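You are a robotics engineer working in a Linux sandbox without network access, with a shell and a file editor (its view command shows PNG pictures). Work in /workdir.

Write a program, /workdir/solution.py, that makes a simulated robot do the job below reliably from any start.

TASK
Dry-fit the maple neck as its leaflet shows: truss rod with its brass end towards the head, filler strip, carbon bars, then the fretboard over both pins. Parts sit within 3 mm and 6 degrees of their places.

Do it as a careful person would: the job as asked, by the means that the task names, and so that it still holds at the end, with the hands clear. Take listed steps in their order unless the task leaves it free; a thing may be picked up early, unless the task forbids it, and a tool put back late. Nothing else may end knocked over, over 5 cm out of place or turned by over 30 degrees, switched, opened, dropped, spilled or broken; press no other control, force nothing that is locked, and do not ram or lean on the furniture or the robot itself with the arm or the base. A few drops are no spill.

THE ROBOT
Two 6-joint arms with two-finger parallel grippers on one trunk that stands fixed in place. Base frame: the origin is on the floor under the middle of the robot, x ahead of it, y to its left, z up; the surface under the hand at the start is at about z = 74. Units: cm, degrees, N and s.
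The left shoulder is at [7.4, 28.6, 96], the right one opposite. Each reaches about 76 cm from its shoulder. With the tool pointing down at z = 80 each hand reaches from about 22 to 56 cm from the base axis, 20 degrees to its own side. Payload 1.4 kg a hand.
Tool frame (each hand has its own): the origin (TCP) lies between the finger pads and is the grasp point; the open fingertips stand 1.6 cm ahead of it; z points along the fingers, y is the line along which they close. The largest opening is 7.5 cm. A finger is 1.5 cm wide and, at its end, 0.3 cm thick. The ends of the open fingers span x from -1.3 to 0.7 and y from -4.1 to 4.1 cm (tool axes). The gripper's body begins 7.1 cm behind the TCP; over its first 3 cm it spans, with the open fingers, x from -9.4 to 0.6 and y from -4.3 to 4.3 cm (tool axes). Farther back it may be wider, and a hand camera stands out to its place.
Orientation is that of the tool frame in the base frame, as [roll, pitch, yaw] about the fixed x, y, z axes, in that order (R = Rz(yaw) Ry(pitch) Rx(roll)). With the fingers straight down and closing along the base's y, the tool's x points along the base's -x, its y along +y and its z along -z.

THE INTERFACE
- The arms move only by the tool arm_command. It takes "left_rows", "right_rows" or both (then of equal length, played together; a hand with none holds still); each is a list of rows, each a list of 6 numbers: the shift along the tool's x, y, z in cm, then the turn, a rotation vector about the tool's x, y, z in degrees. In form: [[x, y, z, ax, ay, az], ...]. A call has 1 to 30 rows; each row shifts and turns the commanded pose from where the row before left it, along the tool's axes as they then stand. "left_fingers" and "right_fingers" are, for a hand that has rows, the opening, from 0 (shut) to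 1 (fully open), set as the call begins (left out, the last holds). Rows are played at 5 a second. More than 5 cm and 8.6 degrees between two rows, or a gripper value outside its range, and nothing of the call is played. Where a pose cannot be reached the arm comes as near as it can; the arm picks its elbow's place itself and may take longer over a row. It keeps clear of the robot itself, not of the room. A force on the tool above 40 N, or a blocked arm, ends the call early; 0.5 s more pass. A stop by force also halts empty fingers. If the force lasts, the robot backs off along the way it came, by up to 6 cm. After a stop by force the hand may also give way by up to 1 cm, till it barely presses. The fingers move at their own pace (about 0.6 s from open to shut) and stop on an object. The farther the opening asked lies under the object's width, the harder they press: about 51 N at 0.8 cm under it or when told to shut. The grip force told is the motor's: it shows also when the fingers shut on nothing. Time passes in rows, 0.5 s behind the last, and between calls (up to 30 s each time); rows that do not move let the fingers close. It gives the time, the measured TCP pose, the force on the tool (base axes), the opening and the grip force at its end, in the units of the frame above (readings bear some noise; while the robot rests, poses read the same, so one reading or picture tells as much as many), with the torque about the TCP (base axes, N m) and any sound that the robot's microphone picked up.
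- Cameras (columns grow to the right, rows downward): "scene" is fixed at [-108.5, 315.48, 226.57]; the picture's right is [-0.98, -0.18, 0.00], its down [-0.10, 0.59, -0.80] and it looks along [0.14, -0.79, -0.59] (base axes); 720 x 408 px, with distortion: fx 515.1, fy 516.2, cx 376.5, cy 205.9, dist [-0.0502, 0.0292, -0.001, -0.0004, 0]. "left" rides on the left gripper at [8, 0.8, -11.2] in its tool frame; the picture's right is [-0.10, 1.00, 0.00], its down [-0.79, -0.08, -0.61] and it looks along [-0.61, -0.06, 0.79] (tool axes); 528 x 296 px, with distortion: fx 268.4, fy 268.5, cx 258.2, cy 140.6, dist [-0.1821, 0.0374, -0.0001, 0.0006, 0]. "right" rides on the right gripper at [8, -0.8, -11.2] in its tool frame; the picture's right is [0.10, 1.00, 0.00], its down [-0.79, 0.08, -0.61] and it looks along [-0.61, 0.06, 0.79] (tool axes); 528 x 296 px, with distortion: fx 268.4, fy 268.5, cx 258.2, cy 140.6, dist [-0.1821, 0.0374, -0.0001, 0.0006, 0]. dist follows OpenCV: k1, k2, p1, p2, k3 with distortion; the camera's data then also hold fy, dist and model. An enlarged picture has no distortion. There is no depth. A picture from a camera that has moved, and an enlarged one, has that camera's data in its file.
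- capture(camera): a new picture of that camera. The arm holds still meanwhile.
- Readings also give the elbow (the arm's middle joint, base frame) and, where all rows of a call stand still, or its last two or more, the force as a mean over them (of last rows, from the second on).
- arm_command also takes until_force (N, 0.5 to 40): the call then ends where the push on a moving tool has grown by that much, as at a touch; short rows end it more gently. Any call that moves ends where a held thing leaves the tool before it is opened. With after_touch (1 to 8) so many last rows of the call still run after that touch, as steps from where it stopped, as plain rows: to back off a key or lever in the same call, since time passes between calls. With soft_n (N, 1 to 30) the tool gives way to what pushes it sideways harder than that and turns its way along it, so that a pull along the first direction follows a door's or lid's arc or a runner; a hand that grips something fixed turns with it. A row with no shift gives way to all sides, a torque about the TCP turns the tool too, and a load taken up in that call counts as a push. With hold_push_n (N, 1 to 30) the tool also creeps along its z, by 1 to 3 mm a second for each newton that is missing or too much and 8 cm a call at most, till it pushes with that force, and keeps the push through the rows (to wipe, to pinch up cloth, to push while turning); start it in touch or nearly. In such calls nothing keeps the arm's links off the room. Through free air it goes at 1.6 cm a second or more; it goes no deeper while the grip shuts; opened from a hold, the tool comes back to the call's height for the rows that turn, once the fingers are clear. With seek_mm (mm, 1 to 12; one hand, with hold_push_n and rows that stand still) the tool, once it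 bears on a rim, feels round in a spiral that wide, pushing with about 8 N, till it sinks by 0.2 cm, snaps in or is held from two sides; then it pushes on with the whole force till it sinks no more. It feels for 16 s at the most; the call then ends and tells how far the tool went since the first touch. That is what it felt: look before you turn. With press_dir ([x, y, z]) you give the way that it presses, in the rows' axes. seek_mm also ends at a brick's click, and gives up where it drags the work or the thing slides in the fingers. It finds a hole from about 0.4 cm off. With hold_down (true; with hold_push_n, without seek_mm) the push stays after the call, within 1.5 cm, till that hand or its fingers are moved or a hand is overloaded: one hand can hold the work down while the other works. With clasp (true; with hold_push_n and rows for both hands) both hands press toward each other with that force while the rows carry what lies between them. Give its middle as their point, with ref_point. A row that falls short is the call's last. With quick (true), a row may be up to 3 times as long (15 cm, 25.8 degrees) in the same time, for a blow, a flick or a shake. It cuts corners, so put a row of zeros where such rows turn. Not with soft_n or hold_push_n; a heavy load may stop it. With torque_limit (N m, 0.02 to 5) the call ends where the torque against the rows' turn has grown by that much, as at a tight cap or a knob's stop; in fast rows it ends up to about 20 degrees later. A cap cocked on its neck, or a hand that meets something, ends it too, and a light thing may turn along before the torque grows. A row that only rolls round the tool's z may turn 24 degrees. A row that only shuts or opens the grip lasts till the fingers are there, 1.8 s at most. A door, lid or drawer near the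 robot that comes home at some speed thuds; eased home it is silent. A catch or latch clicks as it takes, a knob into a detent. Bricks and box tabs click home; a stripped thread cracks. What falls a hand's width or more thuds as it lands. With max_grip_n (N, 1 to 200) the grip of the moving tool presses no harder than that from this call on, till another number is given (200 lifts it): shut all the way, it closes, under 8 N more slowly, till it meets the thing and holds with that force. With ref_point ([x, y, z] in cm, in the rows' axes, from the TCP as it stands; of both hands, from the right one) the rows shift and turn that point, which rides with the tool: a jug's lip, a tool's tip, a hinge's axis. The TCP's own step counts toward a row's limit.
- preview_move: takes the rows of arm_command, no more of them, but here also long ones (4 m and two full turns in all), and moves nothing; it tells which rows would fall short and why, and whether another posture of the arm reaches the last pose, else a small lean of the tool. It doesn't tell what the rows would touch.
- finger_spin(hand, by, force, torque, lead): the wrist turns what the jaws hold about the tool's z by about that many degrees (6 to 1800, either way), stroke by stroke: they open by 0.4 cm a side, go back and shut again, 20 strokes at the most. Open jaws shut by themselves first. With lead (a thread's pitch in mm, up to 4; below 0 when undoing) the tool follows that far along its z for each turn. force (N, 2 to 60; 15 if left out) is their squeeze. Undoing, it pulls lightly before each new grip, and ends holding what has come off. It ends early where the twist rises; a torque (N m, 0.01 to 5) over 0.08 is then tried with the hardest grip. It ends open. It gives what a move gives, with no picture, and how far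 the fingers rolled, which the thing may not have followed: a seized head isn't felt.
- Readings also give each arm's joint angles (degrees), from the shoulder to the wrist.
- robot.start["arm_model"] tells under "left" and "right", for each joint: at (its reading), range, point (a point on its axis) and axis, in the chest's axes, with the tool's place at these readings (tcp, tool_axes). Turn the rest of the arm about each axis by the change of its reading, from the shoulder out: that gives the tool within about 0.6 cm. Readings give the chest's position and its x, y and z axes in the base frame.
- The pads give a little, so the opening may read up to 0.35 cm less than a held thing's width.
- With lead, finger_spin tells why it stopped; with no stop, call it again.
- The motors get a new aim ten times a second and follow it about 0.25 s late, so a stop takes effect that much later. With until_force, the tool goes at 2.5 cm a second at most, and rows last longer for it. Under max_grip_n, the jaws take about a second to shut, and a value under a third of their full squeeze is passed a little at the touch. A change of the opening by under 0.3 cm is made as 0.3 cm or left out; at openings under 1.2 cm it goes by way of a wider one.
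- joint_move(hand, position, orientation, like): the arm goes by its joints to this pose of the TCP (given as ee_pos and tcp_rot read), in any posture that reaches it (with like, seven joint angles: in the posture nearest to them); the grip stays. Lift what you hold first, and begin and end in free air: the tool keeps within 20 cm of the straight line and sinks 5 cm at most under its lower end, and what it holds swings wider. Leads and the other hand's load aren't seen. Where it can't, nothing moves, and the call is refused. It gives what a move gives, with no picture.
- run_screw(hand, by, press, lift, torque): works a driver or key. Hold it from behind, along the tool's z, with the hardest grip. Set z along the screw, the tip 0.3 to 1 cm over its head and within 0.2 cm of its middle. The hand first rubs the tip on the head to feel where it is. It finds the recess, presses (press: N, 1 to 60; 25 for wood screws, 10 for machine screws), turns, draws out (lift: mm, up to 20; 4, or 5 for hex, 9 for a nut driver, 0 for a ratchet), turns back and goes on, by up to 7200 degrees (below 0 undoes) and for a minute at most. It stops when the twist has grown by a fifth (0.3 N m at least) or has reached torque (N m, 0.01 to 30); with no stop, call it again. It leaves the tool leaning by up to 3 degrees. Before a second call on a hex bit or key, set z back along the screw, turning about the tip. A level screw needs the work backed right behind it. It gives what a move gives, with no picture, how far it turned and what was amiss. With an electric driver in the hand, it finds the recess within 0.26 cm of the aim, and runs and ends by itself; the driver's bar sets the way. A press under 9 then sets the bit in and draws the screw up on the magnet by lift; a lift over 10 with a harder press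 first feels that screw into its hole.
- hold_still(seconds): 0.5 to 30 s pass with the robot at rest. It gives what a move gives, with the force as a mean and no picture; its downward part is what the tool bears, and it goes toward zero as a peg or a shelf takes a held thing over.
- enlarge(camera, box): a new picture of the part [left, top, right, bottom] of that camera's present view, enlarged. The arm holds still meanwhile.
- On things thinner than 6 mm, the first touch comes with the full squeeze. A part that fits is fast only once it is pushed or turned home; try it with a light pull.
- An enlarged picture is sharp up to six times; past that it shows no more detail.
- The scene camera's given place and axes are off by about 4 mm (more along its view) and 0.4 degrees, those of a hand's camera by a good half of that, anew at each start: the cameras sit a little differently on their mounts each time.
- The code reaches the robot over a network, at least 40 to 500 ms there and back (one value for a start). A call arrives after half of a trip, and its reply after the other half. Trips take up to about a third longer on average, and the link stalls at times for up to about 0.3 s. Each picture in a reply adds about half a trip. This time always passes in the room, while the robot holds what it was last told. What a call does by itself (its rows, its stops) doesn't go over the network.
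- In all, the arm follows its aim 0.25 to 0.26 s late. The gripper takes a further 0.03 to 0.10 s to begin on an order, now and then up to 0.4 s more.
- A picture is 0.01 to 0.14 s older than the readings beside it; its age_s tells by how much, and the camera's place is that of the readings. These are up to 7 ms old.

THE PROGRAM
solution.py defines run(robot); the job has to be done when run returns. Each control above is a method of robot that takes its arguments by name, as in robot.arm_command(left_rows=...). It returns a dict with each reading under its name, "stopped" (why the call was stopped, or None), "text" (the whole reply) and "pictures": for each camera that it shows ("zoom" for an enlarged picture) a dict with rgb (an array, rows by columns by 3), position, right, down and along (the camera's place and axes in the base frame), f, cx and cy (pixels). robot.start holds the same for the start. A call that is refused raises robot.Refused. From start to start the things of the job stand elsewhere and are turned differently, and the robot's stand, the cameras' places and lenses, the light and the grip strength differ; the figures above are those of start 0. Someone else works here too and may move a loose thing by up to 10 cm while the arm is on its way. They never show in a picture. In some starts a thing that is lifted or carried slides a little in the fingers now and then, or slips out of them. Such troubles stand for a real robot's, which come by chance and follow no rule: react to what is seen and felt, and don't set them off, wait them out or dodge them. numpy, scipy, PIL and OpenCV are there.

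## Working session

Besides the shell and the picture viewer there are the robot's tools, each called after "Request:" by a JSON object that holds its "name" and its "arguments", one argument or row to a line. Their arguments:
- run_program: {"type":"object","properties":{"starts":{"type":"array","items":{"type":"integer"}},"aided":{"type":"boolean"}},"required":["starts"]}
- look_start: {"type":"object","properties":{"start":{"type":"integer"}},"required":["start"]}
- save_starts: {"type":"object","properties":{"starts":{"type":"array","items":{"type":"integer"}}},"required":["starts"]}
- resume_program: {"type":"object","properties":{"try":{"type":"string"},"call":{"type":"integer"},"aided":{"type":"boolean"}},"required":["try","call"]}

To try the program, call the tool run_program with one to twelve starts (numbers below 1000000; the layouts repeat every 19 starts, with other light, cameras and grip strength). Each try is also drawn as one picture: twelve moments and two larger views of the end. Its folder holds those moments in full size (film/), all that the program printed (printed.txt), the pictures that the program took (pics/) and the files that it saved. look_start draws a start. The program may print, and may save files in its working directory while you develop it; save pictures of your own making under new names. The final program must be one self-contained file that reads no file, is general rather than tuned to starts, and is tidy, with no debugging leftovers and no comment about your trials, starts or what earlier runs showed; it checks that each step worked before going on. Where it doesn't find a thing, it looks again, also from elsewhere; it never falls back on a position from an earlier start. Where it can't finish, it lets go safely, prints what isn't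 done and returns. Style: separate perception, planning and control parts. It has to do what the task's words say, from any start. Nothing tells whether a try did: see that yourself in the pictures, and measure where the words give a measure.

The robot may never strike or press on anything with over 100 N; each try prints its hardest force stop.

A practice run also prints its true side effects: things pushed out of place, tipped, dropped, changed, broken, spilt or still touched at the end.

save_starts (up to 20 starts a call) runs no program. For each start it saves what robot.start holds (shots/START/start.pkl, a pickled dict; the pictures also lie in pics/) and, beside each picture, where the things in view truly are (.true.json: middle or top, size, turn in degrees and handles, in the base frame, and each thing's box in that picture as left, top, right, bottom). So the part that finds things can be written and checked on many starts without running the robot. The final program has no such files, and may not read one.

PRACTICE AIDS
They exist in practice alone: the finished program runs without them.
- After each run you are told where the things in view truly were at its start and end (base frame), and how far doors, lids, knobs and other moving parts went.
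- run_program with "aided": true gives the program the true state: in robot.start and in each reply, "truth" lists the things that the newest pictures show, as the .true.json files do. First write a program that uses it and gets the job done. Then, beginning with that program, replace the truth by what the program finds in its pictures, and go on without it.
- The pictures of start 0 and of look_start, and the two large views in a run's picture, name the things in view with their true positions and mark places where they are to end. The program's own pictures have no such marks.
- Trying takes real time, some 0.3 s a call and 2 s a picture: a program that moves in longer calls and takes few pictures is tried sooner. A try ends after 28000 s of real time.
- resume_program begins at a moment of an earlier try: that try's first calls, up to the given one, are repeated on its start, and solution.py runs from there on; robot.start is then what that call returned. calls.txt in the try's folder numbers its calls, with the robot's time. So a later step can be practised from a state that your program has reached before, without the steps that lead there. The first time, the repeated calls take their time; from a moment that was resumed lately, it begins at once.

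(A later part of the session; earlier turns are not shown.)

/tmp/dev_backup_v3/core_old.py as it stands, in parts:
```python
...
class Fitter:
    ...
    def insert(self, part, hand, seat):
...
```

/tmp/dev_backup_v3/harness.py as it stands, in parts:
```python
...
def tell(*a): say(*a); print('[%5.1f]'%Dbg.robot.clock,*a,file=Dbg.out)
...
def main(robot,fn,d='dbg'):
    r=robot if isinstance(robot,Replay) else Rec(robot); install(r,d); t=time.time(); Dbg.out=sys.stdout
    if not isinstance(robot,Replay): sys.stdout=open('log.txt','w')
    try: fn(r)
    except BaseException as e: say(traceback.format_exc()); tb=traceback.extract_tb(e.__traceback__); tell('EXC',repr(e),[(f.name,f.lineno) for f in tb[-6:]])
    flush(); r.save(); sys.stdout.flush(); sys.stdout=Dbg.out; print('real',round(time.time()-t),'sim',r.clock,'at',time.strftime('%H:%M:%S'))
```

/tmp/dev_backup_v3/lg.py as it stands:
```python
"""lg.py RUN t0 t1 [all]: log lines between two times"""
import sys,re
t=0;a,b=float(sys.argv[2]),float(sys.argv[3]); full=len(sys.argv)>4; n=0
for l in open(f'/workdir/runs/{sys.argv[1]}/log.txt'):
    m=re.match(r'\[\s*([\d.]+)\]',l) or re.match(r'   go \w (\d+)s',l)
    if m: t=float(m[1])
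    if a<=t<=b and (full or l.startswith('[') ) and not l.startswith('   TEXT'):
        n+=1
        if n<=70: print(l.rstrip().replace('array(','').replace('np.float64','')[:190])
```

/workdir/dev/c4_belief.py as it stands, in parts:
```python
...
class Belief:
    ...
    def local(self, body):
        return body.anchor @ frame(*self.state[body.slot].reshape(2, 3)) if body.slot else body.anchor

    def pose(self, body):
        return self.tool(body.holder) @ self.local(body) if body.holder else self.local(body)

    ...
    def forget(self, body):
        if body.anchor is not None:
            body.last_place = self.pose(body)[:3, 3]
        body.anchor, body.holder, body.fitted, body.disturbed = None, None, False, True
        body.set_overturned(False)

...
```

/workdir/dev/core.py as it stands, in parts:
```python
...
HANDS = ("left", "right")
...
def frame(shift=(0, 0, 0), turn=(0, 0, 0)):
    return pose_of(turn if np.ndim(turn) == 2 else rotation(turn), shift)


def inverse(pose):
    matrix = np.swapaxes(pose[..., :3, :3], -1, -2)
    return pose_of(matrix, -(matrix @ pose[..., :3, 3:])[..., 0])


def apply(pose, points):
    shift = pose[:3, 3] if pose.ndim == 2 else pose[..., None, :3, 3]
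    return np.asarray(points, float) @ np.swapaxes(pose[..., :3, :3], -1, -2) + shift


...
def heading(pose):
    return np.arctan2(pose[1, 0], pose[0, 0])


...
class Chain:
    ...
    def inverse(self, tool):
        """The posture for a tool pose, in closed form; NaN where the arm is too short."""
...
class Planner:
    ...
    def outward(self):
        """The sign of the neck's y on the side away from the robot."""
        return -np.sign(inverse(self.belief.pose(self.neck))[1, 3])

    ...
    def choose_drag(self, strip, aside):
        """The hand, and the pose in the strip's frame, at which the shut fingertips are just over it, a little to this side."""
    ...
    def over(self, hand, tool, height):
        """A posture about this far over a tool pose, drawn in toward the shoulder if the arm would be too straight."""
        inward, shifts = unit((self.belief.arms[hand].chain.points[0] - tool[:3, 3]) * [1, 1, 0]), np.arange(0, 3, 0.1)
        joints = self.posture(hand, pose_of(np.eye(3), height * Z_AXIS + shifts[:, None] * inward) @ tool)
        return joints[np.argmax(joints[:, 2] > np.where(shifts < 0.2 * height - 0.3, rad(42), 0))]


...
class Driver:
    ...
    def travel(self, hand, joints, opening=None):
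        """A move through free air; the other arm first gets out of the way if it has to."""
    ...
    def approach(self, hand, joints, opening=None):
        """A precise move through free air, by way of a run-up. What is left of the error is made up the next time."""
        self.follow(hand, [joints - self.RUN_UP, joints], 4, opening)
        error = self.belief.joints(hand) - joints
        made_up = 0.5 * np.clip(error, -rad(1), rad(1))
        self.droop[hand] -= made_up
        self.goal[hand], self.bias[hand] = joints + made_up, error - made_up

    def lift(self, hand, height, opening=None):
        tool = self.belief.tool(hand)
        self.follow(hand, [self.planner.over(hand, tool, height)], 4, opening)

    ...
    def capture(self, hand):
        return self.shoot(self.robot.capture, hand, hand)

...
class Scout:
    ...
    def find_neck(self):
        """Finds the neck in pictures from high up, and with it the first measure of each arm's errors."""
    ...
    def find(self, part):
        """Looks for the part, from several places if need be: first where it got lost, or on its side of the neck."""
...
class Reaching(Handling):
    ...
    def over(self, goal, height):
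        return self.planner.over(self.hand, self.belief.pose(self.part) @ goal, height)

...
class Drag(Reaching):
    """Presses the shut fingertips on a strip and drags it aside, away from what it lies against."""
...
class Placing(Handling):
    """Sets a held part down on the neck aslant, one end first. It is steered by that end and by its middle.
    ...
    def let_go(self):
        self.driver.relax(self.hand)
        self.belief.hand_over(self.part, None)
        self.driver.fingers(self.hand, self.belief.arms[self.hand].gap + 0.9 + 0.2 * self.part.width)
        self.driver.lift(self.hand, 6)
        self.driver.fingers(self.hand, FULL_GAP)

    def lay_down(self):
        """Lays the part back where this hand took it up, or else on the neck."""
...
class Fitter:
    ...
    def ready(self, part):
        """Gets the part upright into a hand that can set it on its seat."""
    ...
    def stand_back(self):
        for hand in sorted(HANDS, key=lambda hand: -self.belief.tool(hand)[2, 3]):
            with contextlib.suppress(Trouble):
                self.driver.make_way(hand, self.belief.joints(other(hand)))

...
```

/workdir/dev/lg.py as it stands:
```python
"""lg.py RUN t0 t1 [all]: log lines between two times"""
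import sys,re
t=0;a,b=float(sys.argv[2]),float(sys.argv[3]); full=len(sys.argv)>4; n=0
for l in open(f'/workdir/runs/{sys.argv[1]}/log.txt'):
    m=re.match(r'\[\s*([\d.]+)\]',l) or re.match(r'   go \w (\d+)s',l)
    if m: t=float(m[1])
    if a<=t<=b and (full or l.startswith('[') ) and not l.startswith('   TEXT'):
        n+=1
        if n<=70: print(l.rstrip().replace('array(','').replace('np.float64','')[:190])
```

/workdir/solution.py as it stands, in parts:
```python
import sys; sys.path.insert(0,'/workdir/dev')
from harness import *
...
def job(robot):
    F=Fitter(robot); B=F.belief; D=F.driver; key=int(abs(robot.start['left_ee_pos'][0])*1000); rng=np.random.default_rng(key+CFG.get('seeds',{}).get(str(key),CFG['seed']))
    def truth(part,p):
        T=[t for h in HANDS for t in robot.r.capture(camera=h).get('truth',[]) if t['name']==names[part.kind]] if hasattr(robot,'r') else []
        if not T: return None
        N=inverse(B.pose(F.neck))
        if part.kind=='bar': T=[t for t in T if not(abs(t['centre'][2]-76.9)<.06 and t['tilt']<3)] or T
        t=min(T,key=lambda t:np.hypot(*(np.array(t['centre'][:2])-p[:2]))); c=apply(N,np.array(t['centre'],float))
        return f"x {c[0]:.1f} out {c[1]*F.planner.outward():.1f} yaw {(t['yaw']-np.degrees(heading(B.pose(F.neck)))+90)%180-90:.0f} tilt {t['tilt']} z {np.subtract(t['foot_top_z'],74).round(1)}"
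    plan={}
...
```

Request:
{"name": "run_program", "arguments": {
  "starts": [13,14,2,12],
  "aided": true
}}

```text
start 13: the program ran to its end; ended at 297 s after 223 calls; force stops 0; side effects: none; picture: runs/056_start13/film.png
truly, at the start (base frame, cm): truss rod middle [36.8, 0.3, 75.7], turned -89.0 degrees; mahogany filler strip middle [30.8, 0.3, 75.5], turned -89.0 degrees; carbon bar middle [33.8, 0.2, 75.7], turned -89.0 degrees; carbon bar middle [39.9, -0.6, 75.7], turned -89.0 degrees; slotted fretboard middle [61.4, -9.4, 75.5], turned -92.0 degrees; strip rest middle [35.3, 0.6, 74.7], turned -89.0 degrees; tuner bushing middle [31.5, 30.5, 75.6], turned -5.0 degrees; tuner bushing middle [31.5, 33.7, 75.6], turned -22.0 degrees; tuner bushing middle [31.5, 36.9, 75.6], turned -39.0 degrees; bushing block middle [31.5, 38.5, 74.8], turned -90.0 degrees; slotted bone nut middle [36.8, 38.5, 74.5], turned -86.0 degrees; tuner bushing middle [31.5, 40.1, 75.6], turned -56.0 degrees; tuner bushing middle [31.5, 43.3, 75.6], turned -73.0 degrees; fretboard rest middle [61.4, -9.4, 74.6], turned -92.0 degrees; tuner bushing middle [31.5, 46.5, 75.6], turned -90.0 degrees
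truly, at the end (base frame, cm): truss rod middle [49.0, -6.1, 76.3], turned -90.0 degrees; mahogany filler strip middle [30.3, 0.2, 75.5], turned -89.0 degrees; carbon bar middle [33.3, 0.1, 75.7], turned -89.0 degrees; carbon bar middle [39.3, -0.6, 75.7], turned -89.0 degrees; slotted fretboard middle [61.4, -9.4, 75.5], turned -92.0 degrees; strip rest middle [34.8, 0.5, 74.7], turned -89.0 degrees; bushing block middle [31.5, 38.5, 74.8], turned -90.0 degrees; fretboard rest middle [61.4, -9.4, 74.6], turned -92.0 degrees; neck leaflet middle [77.4, -8.5, 87.3], turned -91.0 degrees
[ 38.9] DROP rod carry 0.3 from z 7.4 -> x -3.8 out -6.1 yaw -0 tilt 0 z [0.  0.9]
[ 38.9] TROUBLE dropped
[110.2] TROUBLE the fingers did not get to the truss rod
[154.6] DRAG right -6.27 [-0.05 -0.1   1.9 ] 180.0
[235.9] PASS truss rod left True
[297.1] rod r there True proud [] []
[297.1] OK truss rod
real 414 sim 297.1 at 12:57:05

start 14: the program ran to its end; ended at 274 s after 188 calls; force stops 0; side effects: none; picture: runs/056_start14/film.png
truly, at the start (base frame, cm): truss rod middle [30.5, -7.9, 75.7], turned -97.0 degrees; mahogany filler strip middle [24.6, -7.1, 75.5], turned -97.0 degrees; carbon bar middle [27.6, -7.6, 75.7], turned -97.0 degrees; carbon bar middle [33.4, -9.2, 75.7], turned -97.0 degrees; slotted fretboard middle [56.1, -4.4, 75.5], turned -90.0 degrees; strip rest middle [29.1, -7.4, 74.7], turned -97.0 degrees; fretboard rest middle [56.1, -4.4, 74.6], turned -90.0 degrees; slotted bone nut middle [31.8, 38.5, 74.5], turned -86.0 degrees; bushing block middle [26.5, 38.5, 74.8], turned -90.0 degrees; neck leaflet middle [72.3, -11.2, 87.3], turned -92.0 degrees
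truly, at the end (base frame, cm): truss rod middle [44.0, -6.2, 76.3], turned -90.0 degrees; mahogany filler strip middle [24.6, -7.2, 75.5], turned -97.0 degrees; carbon bar middle [27.6, -7.6, 75.7], turned -97.0 degrees; carbon bar middle [33.5, -9.2, 75.7], turned -97.0 degrees; slotted fretboard middle [56.1, -4.4, 75.5], turned -90.0 degrees; strip rest middle [29.2, -7.4, 74.7], turned -97.0 degrees; bushing block middle [26.5, 38.5, 74.8], turned -90.0 degrees; fretboard rest middle [56.1, -4.4, 74.6], turned -90.0 degrees; neck leaflet middle [72.3, -11.2, 87.3], turned -92.0 degrees
[ 47.9] DROP rod carry 0.8 from z 8.7 -> x 0.3 out -3.7 yaw 2 tilt 90 z [2.  2.8]
[ 47.9] TROUBLE dropped
[118.1] TROUBLE it does not show which way the truss rod points
[186.8] PASS truss rod left True
[273.7] rod r there True proud [] []
[273.7] OK truss rod
real 394 sim 273.7 at 12:56:47

start 2: the program ran to its end; ended at 337 s after 225 calls; force stops 0; side effects: none; picture: runs/056_start2/film.png
truly, at the start (base frame, cm): truss rod middle [35.5, -12.4, 75.7], turned -91.0 degrees; mahogany filler strip middle [29.5, -12.2, 75.5], turned -91.0 degrees; carbon bar middle [32.5, -12.4, 75.7], turned -91.0 degrees; carbon bar middle [38.5, -13.2, 75.7], turned -91.0 degrees; slotted fretboard middle [59.7, -13.9, 75.5], turned -92.0 degrees; strip rest middle [34.0, -12.0, 74.7], turned -91.0 degrees; tuner bushing middle [31.5, 25.5, 75.6], turned -5.0 degrees; tuner bushing middle [31.5, 28.7, 75.6], turned -22.0 degrees; tuner bushing middle [31.5, 31.9, 75.6], turned -39.0 degrees; bushing block middle [31.5, 33.5, 74.8], turned -90.0 degrees; fretboard rest middle [59.7, -13.9, 74.6], turned -92.0 degrees; tuner bushing middle [31.5, 35.1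, 75.6], turned -56.0 degrees; slotted bone nut middle [36.8, 33.5, 74.5], turned -86.0 degrees; tuner bushing middle [31.5, 38.3, 75.6], turned -73.0 degrees
truly, at the end (base frame, cm): truss rod middle [49.0, -11.1, 76.3], turned -90.0 degrees; carbon bar middle [31.8, -12.4, 75.7], turned -90.0 degrees; carbon bar middle [38.6, -13.3, 75.6], turned -93.0 degrees; slotted fretboard middle [59.7, -13.9, 75.5], turned -92.0 degrees; strip rest middle [33.3, -12.0, 74.7], turned -90.0 degrees; fretboard rest middle [59.7, -13.9, 74.6], turned -92.0 degrees; bushing block middle [31.5, 33.5, 74.8], turned -90.0 degrees; neck leaflet middle [76.4, -13.0, 87.3], turned -94.0 degrees; gold tuner middle [33.6, 48.5, 76.0], turned -90.0 degrees; gold tuner middle [33.6, 54.4, 76.0], turned -95.0 degrees; neck rest middle [59.0, 52.6, 75.0], turned -90.0 degrees
[ 44.2] DROP rod carry 0.1 from z 7.7 -> x 1.7 out -12.5 yaw 0 tilt 90 z [1.1 1.9]
[ 44.2] TROUBLE dropped
[113.4] TROUBLE the truss rod is not in the fingers
[173.1] TROUBLE the truss rod is caught by its corners, or another part with it
[215.9] DRAG right -13.36 [-0.05  0.1   1.9 ] 180.0
[335.9] rod r there True proud [] []
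[335.9] OK truss rod
real 436 sim 335.9 at 12:57:29

start 12: the program ran to its end; ended at 161 s after 124 calls; force stops 0; side effects: none; picture: runs/056_start12/film.png
truly, at the start (base frame, cm): truss rod middle [30.3, -17.3, 75.7], turned -91.0 degrees; mahogany filler strip middle [24.3, -17.1, 75.5], turned -91.0 degrees; carbon bar middle [27.3, -17.3, 75.7], turned -91.0 degrees; carbon bar middle [33.3, -18.2, 75.7], turned -91.0 degrees; slotted fretboard middle [55.8, -10.9, 75.5], turned -89.0 degrees; strip rest middle [28.8, -16.9, 74.7], turned -91.0 degrees; tuner bushing middle [26.5, 25.5, 75.6], turned -5.0 degrees; tuner bushing middle [26.5, 28.7, 75.6], turned -22.0 degrees; tuner bushing middle [26.5, 31.9, 75.6], turned -39.0 degrees; bushing block middle [26.5, 33.5, 74.8], turned -90.0 degrees; fretboard rest middle [55.8, -10.9, 74.6], turned -89.0 degrees; slotted bone nut middle [31.8, 33.5, 74.5], turned -86.0 degrees; tuner bushing middle [26.5, 35.1, 75.6], turned -56.0 degrees; tuner bushing middle [26.5, 38.3, 75.6], turned -73.0 degrees
truly, at the end (base frame, cm): truss rod middle [44.0, -11.1, 76.3], turned -90.0 degrees; carbon bar middle [27.3, -17.3, 75.7], turned -91.0 degrees; carbon bar middle [33.3, -18.2, 75.7], turned -92.0 degrees; slotted fretboard middle [55.8, -10.9, 75.5], turned -89.0 degrees; strip rest middle [28.8, -16.9, 74.7], turned -91.0 degrees; bushing block middle [26.5, 33.5, 74.8], turned -90.0 degrees; fretboard rest middle [55.8, -10.9, 74.6], turned -89.0 degrees; neck leaflet middle [71.9, -12.3, 87.3], turned -89.0 degrees; neck rest middle [54.0, 52.6, 75.0], turned -90.0 degrees
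[ 46.5] DROP rod carry 0.2 from z 8.3 -> x 6.3 out -10.3 yaw -1 tilt 0 z [2.1 3.1]
[ 46.5] TROUBLE dropped
[128.5] retry rod
[160.2] rod r there True proud [] []
[160.2] OK truss rod
real 235 sim 160.2 at 12:54:08
```

```bash
cd /workdir; cat > dev/sol_drag.py <<'E'
import sys; sys.path.insert(0,'/workdir/dev')
from harness import *
names={'rod':'truss rod','filler':'mahogany filler strip','bar':'carbon bar','board':'slotted fretboard'}
def job(robot):
    F=Fitter(robot); B=F.belief; D=F.driver; P=F.planner; key=int(abs(robot.start['left_ee_pos'][0])*1000)
    def truth(part,p):
        T=[t for h in HANDS for t in robot.r.capture(camera=h).get('truth',[]) if t['name']==names[part.kind]]
        if not T: return None
        N=inverse(B.pose(F.neck))
        t=min(T,key=lambda t:np.hypot(*(np.array(t['centre'][:2])-p[:2]))); c=apply(N,np.array(t['centre'],float))
        return f"x {c[0]:.1f} out {c[1]*P.outward():.1f} yaw {(t['yaw']-np.degrees(heading(B.pose(F.neck)))+90)%180-90:.0f} tilt {t['tilt']} z {np.subtract(t['foot_top_z'],74).round(1)}"
    F.scout.find_neck()
    part=F.parts[{31570:0,32130:1,27440:2}[key]]
    F.ready(part); h=part.holder; N=B.pose(F.neck); o=P.outward()
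    tool=N@frame((0,-o*6.6,part.height-3.4+.15))@inverse(B.local(part))
    D.travel(h,P.over(h,tool,6)); D.approach(h,P.over(h,tool,0)); Placing(F.scout,part).let_go()
    for side in (1,-1,1,-1):
        p=B.pose(part)[:3,3]; tell(part.kind,truth(part,p)); B.forget(part); F.stand_back(); F.scout.find(part)
        aside=side*o*N[:3,1]; hand,touch=P.choose_drag(part,aside)
        try: Drag(F.scout,part,hand).run(touch,aside)
        except Trouble as e: tell('T',e); D.lift(hand,6)
    tell(part.kind,truth(part,B.pose(part)[:3,3]))
    B.forget(part); F.stand_back(); F.ready(part); tell('held',part.holder); Placing(F.scout,part).lay_down()
def run(robot): main(robot,job)
E
cp dev/sol_drag.py solution.py
```

```text
(no output)
```

Request:
{"name": "run_program", "arguments": {
  "starts": [13,14,2],
  "aided": true
}}

```text
start 13: the program ran to its end; ended at 215 s after 163 calls; force stops 0; side effects: none; picture: runs/057_start13/film.png
truly, at the start (base frame, cm): truss rod middle [36.8, 0.3, 75.7], turned -89.0 degrees; mahogany filler strip middle [30.8, 0.3, 75.5], turned -89.0 degrees; carbon bar middle [33.8, 0.2, 75.7], turned -89.0 degrees; carbon bar middle [39.9, -0.6, 75.7], turned -89.0 degrees; slotted fretboard middle [61.4, -9.4, 75.5], turned -92.0 degrees; strip rest middle [35.3, 0.6, 74.7], turned -89.0 degrees; tuner bushing middle [31.5, 30.5, 75.6], turned -5.0 degrees; tuner bushing middle [31.5, 33.7, 75.6], turned -22.0 degrees; tuner bushing middle [31.5, 36.9, 75.6], turned -39.0 degrees; bushing block middle [31.5, 38.5, 74.8], turned -90.0 degrees; slotted bone nut middle [36.8, 38.5, 74.5], turned -86.0 degrees; tuner bushing middle [31.5, 40.1, 75.6], turned -56.0 degrees; tuner bushing middle [31.5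, 43.3, 75.6], turned -73.0 degrees; fretboard rest middle [61.4, -9.4, 74.6], turned -92.0 degrees; tuner bushing middle [31.5, 46.5, 75.6], turned -90.0 degrees
truly, at the end (base frame, cm): truss rod middle [41.6, -5.0, 74.4], turned -90.0 degrees; mahogany filler strip middle [30.5, 0.2, 75.5], turned -89.0 degrees; carbon bar middle [33.5, 0.1, 75.7], turned -89.0 degrees; carbon bar middle [39.4, -0.6, 75.7], turned -90.0 degrees; slotted fretboard middle [61.4, -9.4, 75.5], turned -92.0 degrees; strip rest middle [34.9, 0.6, 74.7], turned -90.0 degrees; bushing block middle [31.5, 38.5, 74.8], turned -90.0 degrees; fretboard rest middle [61.4, -9.4, 74.6], turned -92.0 degrees; neck leaflet middle [77.4, -8.5, 87.3], turned -91.0 degrees
[ 44.6] rod x -0.3 out -6.6 yaw -0 tilt 0 z [0.  0.9]
[103.3] T the fingers did not get to the truss rod
[106.0] rod x -0.1 out -6.4 yaw 0 tilt 0 z [0.  0.9]
[167.2] rod x -0.0 out -7.1 yaw 0 tilt 90 z [-0.1  0.9]
[211.6] T the truss rod is no longer where it was
[214.7] EXC ValueError('matmul: Input operand 0 does not have enough dimensions (has 0, gufunc core with signature (n?,k),(k,m?)->(n?,m?) requires 1)') [('main', 67), ('job', 18), ('pose', 677), ('local', 674)]
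real 238 sim 214.7 at 13:02:25

start 14: the program ran to its end; ended at 421 s after 259 calls; force stops 0; side effects: none; picture: runs/057_start14/film.png
truly, at the start (base frame, cm): truss rod middle [30.5, -7.9, 75.7], turned -97.0 degrees; mahogany filler strip middle [24.6, -7.1, 75.5], turned -97.0 degrees; carbon bar middle [27.6, -7.6, 75.7], turned -97.0 degrees; carbon bar middle [33.4, -9.2, 75.7], turned -97.0 degrees; slotted fretboard middle [56.1, -4.4, 75.5], turned -90.0 degrees; strip rest middle [29.1, -7.4, 74.7], turned -97.0 degrees; fretboard rest middle [56.1, -4.4, 74.6], turned -90.0 degrees; slotted bone nut middle [31.8, 38.5, 74.5], turned -86.0 degrees; bushing block middle [26.5, 38.5, 74.8], turned -90.0 degrees; neck leaflet middle [72.3, -11.2, 87.3], turned -92.0 degrees
truly, at the end (base frame, cm): truss rod middle [30.5, -7.9, 75.7], turned -97.0 degrees; mahogany filler strip middle [36.9, -5.4, 74.3], turned -91.0 degrees; carbon bar middle [27.5, -7.6, 75.7], turned -97.0 degrees; carbon bar middle [33.4, -9.1, 75.7], turned -97.0 degrees; slotted fretboard middle [56.1, -4.4, 75.5], turned -90.0 degrees; strip rest middle [29.1, -7.4, 74.7], turned -97.0 degrees; fretboard rest middle [56.1, -4.4, 74.6], turned -90.0 degrees; bushing block middle [26.5, 38.5, 74.8], turned -90.0 degrees; neck leaflet middle [72.3, -11.2, 87.3], turned -92.0 degrees; gold tuner middle [28.6, 59.4, 76.0], turned -95.0 degrees
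[ 54.2] filler x -0.5 out -5.9 yaw 2 tilt 0 z [0.  0.6]
[126.2] filler x -0.4 out -5.6 yaw 1 tilt 90 z [0.  0.6]
[196.2] filler x -0.4 out -6.2 yaw 1 tilt 0 z [0.  0.6]
[268.5] filler x -0.2 out -6.1 yaw 1 tilt 90 z [0.  0.6]
[336.4] filler x -0.2 out -6.7 yaw 0 tilt 0 z [0.  0.6]
[407.9] held right
real 448 sim 421.2 at 13:05:58

start 2: the program ran to its end; ended at 434 s after 273 calls; force stops 0; side effects: none; picture: runs/057_start2/film.png
truly, at the start (base frame, cm): truss rod middle [35.5, -12.4, 75.7], turned -91.0 degrees; mahogany filler strip middle [29.5, -12.2, 75.5], turned -91.0 degrees; carbon bar middle [32.5, -12.4, 75.7], turned -91.0 degrees; carbon bar middle [38.5, -13.2, 75.7], turned -91.0 degrees; slotted fretboard middle [59.7, -13.9, 75.5], turned -92.0 degrees; strip rest middle [34.0, -12.0, 74.7], turned -91.0 degrees; tuner bushing middle [31.5, 25.5, 75.6], turned -5.0 degrees; tuner bushing middle [31.5, 28.7, 75.6], turned -22.0 degrees; tuner bushing middle [31.5, 31.9, 75.6], turned -39.0 degrees; bushing block middle [31.5, 33.5, 74.8], turned -90.0 degrees; fretboard rest middle [59.7, -13.9, 74.6], turned -92.0 degrees; tuner bushing middle [31.5, 35.1, 75.6], turned -56.0 degrees; slotted bone nut middle [36.8, 33.5, 74.5], turned -86.0 degrees; tuner bushing middle [31.5, 38.3, 75.6], turned -73.0 degrees
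truly, at the end (base frame, cm): truss rod middle [35.5, -12.4, 75.7], turned -91.0 degrees; mahogany filler strip middle [29.5, -12.2, 75.5], turned -91.0 degrees; carbon bar middle [50.9, -10.1, 77.9], turned -90.0 degrees; carbon bar middle [38.5, -13.2, 75.7], turned -91.0 degrees; slotted fretboard middle [59.7, -13.9, 75.5], turned -92.0 degrees; fretboard rest middle [59.7, -13.9, 74.6], turned -92.0 degrees; strip rest middle [34.0, -12.0, 74.7], turned -91.0 degrees; neck leaflet middle [76.4, -13.0, 87.3], turned -94.0 degrees; bushing block middle [31.5, 33.5, 74.8], turned -90.0 degrees; gold tuner middle [33.6, 48.5, 76.0], turned -90.0 degrees; gold tuner middle [33.6, 54.4, 76.0], turned -95.0 degrees
[ 51.2] bar x -0.5 out -6.8 yaw 1 tilt 0 z [0.  0.9]
[121.4] bar x -0.5 out -6.8 yaw -1 tilt 90 z [0.  0.5]
[191.3] bar x -0.6 out -7.8 yaw -0 tilt 90 z [0.  0.5]
[259.7] bar x -0.5 out -5.9 yaw 1 tilt 90 z [0.  0.5]
[330.1] bar x -0.7 out -6.8 yaw 1 tilt 90 z [0.  0.5]
[393.7] PASS first carbon bar left True
[418.3] held right
real 484 sim 433.5 at 13:06:33
```

```bash
cd /workdir; python3 dev/lg.py 057_start13 72 106 all | cut -c1-130 | grep -v "^   go" | head -24;  python3 dev/lg.py 057_start13 200 212 all | cut -c1-150
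```

```text
   pic 34 l z1.0 neck 204/1.00 |neck [ 0.01 -0.19 -0.25] [-0.44  0.02 -0.05]
   pic 35 l z2.0 rod 140/0.89/0.78 rod 139/0.88/0.73 |rod [-0.02 -1.21  1.04] [6.08 1.17 0.24]
   pic 36 r z1.0 neck 201/0.99 |neck [ 0.16 -0.09 -0.05] [-0.1  -0.24  0.06]
   pic 37 r z2.0 rod 129/0.90/0.73 |rod [ 0.16 -0.27  0.09] [ 1.02  0.13 -0.15] |rod [ 0.   -0.1   0.06] [0.55 0.03 0.01]
[ 76.9] examined [3, 3] False [41.64 -5.37 74.99] 58
   pic 38 r z1.0 neck 191/0.99 rod 76/0.95/0.91 |rod [ 0.09 -0.34  0.14] [ 1.12  0.   -0.12]
   pic 39 l z1.0 neck 115/1.00 rod 55/1.00 |neck [ 0.22 -0.23 -0.08] [-0.17 -0.75 -0.06] |rod [-0.02 -0.14  0.12] [1.07 0.08 0.08]
   pic 40 r z2.4 neck 179/1.00 rod 130/0.75/0.72 |rod [ 0.   -0.12  0.07] [ 0.55 -0.   -0.04]
[ 83.0] see [3, 2, 3]
   pic 41 l z2.6 neck 205/1.00 rod 97/0.75 |neck [ 0.2  -0.25  0.01] [-0.18 -0.48 -0.14] |rod [-0.01 -0.04 -0.04] [-0.95 -0.02  0.
[ 85.9] grasp miss [0.05 1.43 0.63]
   pic 42 l z2.6 neck 144/1.00 rod 97/0.71 |rod [ 0.01  0.   -0.02] [-0.55 -0.03  0.01]
[ 88.0] grasp miss [-0.07  1.22  0.75]
   pic 43 l z2.6 neck 148/1.00 rod 98/0.72 |rod [ 0.01  0.01 -0.01] [-0.47 -0.02 -0.02]
[ 90.3] grasp miss [0.11 1.32 0.86]
   pic 44 l z2.6 neck 126/1.00 rod 98/0.71 |rod [ 0.01  0.01 -0.  ] [-0.38 -0.02 -0.01]
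[ 92.3] grasp miss [0.07 1.37 0.71]
   pic 45 l z2.6 neck 141/1.00 rod 98/0.70
[ 94.4] grasp miss [0.19 1.3  0.81]
   pic 46 l z2.6 neck 127/1.00 rod 94/0.71
[ 96.7] grasp miss [0.05 1.2  0.72]
   pic 47 l z2.6 neck 132/1.00 rod 97/0.69
[ 99.0] grasp miss [-0.    1.24  0.85]
   pic 48 l z2.2 neck 269/1.00 rod 96/0.92
   go l 200s #146 [36.6 15.2 87.9] dq [-19.9  -9.4  30.6 -25.3  -8.1 -33.9] eq [-0.   0.  -0.1  0.1  0.1 -0.3] e [0.02 0.05 0.03] F [3.0, -2.4, 0.0] g
   pic 82 l z1.0 neck 264/0.99
   pic 83 l z2.6 rod 151/0.82/0.52 rod 152/0.78/0.41 rod 149/0.81/0.48 |rod [0.64 1.   0.13] [-3.3  -0.31 -0.92] |rod [0.01 0.52 0.13] [-2.91 -0.05 -0
[200.3]    attitudes [24.3]
   go r 206s #149 [ 40.2 -26.2  83.3] dq [ -7.6 -28.1  41.  -40.8  32.6  88.1] eq [-0.   0.3 -0.  -0.2 -0.1 -0.1] e [ 0.06  0.01 -0.12] F [4.1, 0.6, -
   pic 84 r z1.0 neck 190/0.97
   pic 85 r z2.2 rod 128/0.95/0.96 |rod [-1.35 -0.06  0.01] [-0.04  0.03 -0.11] |rod [-0.   -0.14 -0.04] [ 0.49  0.01 -0.09]
[205.9] examined [3, 3] True [40.56 -4.51 75.69] -6
   go r 210s #152 [41.1 -4.3 83.8] dq [ 31.5  28.9 -47.9  35.3  -1.6 -34.3] eq [-0.3 -0.1 -0.   0.1 -0.2 -0.1] e [ 0.07 -0.12  0.07] F [-2.1, -2.2, -0
   go l 212s #153 [35.7 17.2 87.8] dq [ -3.3 -11.2  15.4 -14.6  -6.2 -17.1] eq [ 0.1  0.1 -0.3  0.3  0.2 -0.2] e [0.05 0.01 0.05] F [2.9, -1.9, 0.5] g
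   pic 86 l z1.0 neck 191/1.00 rod 94/0.69/0.39 rod 100/0.75/0.53 |rod [ 0.03 -0.3  -0.07] [ 0.41 -0.05  0.39]
   pic 87 r z1.0 neck 266/0.98 rod 25/0.43 rod 25/0.43
   pic 88 l z2.7 neck 158/1.00 rod 137/0.58/0.42 rod 137/0.58/0.42 rod 145/0.55/0.19
[211.6] see [1, 0, 0]
[211.6] T the truss rod is no longer where it was
```

```bash
cd /workdir; grep "section\|examined" runs/057_start*/log.txt | cut -c10-130; ls /tmp/ds | wc -l; sed -n 1,40p dev/xs.py
```

```text
start13/log.txt:[ 69.0]    section 50 [42.33  1.7  74.7 ] [ 41.93 -12.32  75.06] 9.5
start13/log.txt:[ 76.9] examined [3, 3] False [41.64 -5.37 74.99] 58
start13/log.txt:[136.8]    section 0 [42.09  1.83 74.54] [ 41.77 -12.18  74.86] 11.9
start13/log.txt:[145.4] examined [3, 3] False [42.   -5.25 75.04] 3
start13/log.txt:[197.7]    section -90 [39.88  1.88 75.98] [ 41.25 -12.09  74.42] 9.8
start13/log.txt:[205.9] examined [3, 3] True [40.56 -4.51 75.69] -6
start14/log.txt:[ 88.3]    section -90 [37.31  1.   74.3 ] [ 36.98 -13.    74.26] 11.1
start14/log.txt:[ 98.3] examined [3, 3] False [37.17 -5.64 74.58] 3
start14/log.txt:[160.9]    section -90 [37.73  0.88 74.3 ] [ 37.41 -13.12  74.26] 10.2
start14/log.txt:[170.9] examined [3, 3] False [37.56 -5.79 74.57] 3
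start14/log.txt:[230.6]    section -90 [37.19  1.03 74.3 ] [ 36.83 -12.96  74.3 ] 11.5
start14/log.txt:[240.4] examined [3, 3] False [37.02 -5.8  74.59] 3
start14/log.txt:[303.4]    section -90 [37.3   0.77 74.34] [ 36.82 -13.23  74.34] 11.5
start14/log.txt:[313.3] examined [3, 3] False [37.08 -5.93 74.59] 3
start14/log.txt:[371.3]    section -90 [36.69  0.9  74.34] [ 36.21 -13.09  74.3 ] 11.3
start14/log.txt:[381.2] examined [3, 3] False [36.46 -5.85 74.59] 3
start2/log.txt:[ 80.4]    section 0 [42.95 -3.7  74.46] [ 42.75 -17.7   74.46] 9.0
start2/log.txt:[ 89.7] examined [3, 3] False [ 42.9  -10.55  74.89] 3
start2/log.txt:[150.6]    section -90 [43.19 -3.89 74.26] [ 42.63 -17.88  74.22] 9.7
start2/log.txt:[159.9] examined [3, 3] True [ 42.95 -10.53  74.45] 1
start2/log.txt:[226.8]    section -90 [42.24 -3.75 74.22] [ 41.71 -17.74  74.22] 10.8
start2/log.txt:[235.9] examined [3, 3] True [ 42.   -10.41  74.44] 1
start2/log.txt:[288.9]    section -90 [43.35 -3.7  74.66] [ 43.19 -17.7   74.66] 8.3
start2/log.txt:[298.3] examined [3, 3] True [ 43.77 -10.51  74.52] 2
start2/log.txt:[360.3]    section -90 [42.83 -3.48 74.22] [ 42.71 -17.48  74.26] 10.8
start2/log.txt:[369.9] examined [3, 3] True [ 42.79 -10.32  74.45] 1
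40
from ds import *
SIZE={'rod':(43.3,.62,.95),'filler':(40.6,.6,.6),'bar':(37,.5,.95),'board':(46,5.25,.6)}
NECKS=np.array([(44,0,-90),(38.2,-31.1,-135),(49,-10,-90),(49,-5,-90),(38.2,17,-45),(45.2,17,-45),(54,-10,-90),(54,0,-90),(44,-15,-90),(49,0,-90),(44,-10,-90),(44,-5,-90)])
def truth_pose(d):
    N=d['neck']; n=NECKS[np.argmin(np.hypot(*(NECKS[:,:2]-N[:2,3]).T))]; T=frame((*n[:2],77.4),rad(n[2])*Z_AXIS)
    return N@inverse(T)@frame(d['truth']['centre'],rad(d['truth']['yaw'])*Z_AXIS)

TINTS = {"rod": (-0.3, 0.66, 0.42), "filler": (0.68, -0.12, 0.12), "bar": (0.19, 0.16, 0.1), "board": (0.48, 0.04, 0.1)}
def tone(kind, red, green, blue):
    r,b,w=TINTS[kind]
    return np.exp(-0.5*(np.hypot(red-green-r,blue-green-b)/w)**4)
def table_colour(p):
    lg=np.log(p.rgb[::4,::4]+10).reshape(-1,3); g=(lg[:,1]>lg[:,0]-.02)&(lg@[.5,-1,.5]<-.1); return np.median(lg[g],axis=0)
import os
W=eval(os.environ.get('W','{}'))
class CrossSection:
    """Votes of pictures on how a long part lies at one place along it: for each roll, z and y of its middle."""

    CELL, ROLLS = 0.04, rad(np.arange(-90, 90, 5))

    def __init__(self, part, pose, width):
        self.kind, self.pose = part.kind, pose
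        self.places = np.arange(-3 - part.width / 2, 3 + part.width / 2, self.CELL) + 1j * np.arange(-0.5, 6.5, self.CELL)[:, None]
        self.corners = np.outer(np.exp(1j * self.ROLLS), np.array([1, 1, -1, -1]) * width + np.array([1j, -1j, -1j, 1j]) * part.height) / 2
        self.votes = np.zeros((len(self.ROLLS), *self.places.shape), np.float32)

    def points(self, places, x=0.0):
        return apply(self.pose, np.stack(np.broadcast_arrays(x, places.real, places.imag), axis=-1))

    def at(self, layer, shift):
        warp = np.c_[np.eye(2), (shift.real / self.CELL, shift.imag / self.CELL)]
        return cv2.warpAffine(layer, warp, layer.shape[::-1], flags=cv2.INTER_LINEAR | cv2.WARP_INVERSE_MAP)

    def add(self, picture, camera, hidden, table):
        eye = complex(*(inverse(self.pose) @ camera)[1:3, 3]) ; ahead = 2j - eye
        across = np.arange(-7, 7, 0.02)
        x = np.linspace(-W.get('len',2), W.get('len',2), 15)[:, None]
        pixels = picture.project(apply(inverse(camera), self.points(2j + 1j * ahead / abs(ahead) * across, x)))
        colours = np.log(np.median(picture.colours(pixels), axis=0) + 10) - table
        seen = picture.contains(pixels, 3).all(axis=0)
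```

```bash
cd /workdir; cat dev/build.py; cat dev/final.py; cat dev/sol_stub.py; wc -l dev/c*.py
```

```text
import glob,sys
src=''.join(open(f).read() for f in sorted(glob.glob('/workdir/dev/c[0-9]*_*.py')))
open('/workdir/dev/core.py','w').write(src)
"""Builds the self-contained solution: python3 dev/final.py [out]"""
import glob,re,sys,ast
src=''.join(open(f).read() for f in sorted(glob.glob('/workdir/dev/c[0-9]*_*.py')))
lines=[l for l in src.split('\n') if not re.match(r'\s*(say|tell)\(',l)]
src='\n'.join(lines)
assert not re.search(r'\b(say|tell|caller)\(',src)
ast.parse(src)
open(sys.argv[1] if len(sys.argv)>1 else '/workdir/solution.py','w').write(src)
print(len(lines),'lines; longest',max(map(len,lines)))
import sys; sys.path.insert(0,'/workdir/dev')
from harness import *
def job(robot):
    Fitter(robot).run()
def run(robot): main(robot,job)
if __name__=='__main__': main(Replay(sys.argv[1]+'/rec.pkl'),job,'/workdir/v/dbg')
   200 dev/c1_geom.py
   159 dev/c2_models.py
   172 dev/c3_vision.py
   295 dev/c4_belief.py
   247 dev/c5_find.py
   363 dev/c6_plan.py
   174 dev/c7_control.py
   327 dev/c8_survey.py
   680 dev/c9_job.py
    16 dev/cc.py
    19 dev/collect.py
  2617 dev/core.py
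  1272 dev/core_old.py
  6541 total
```

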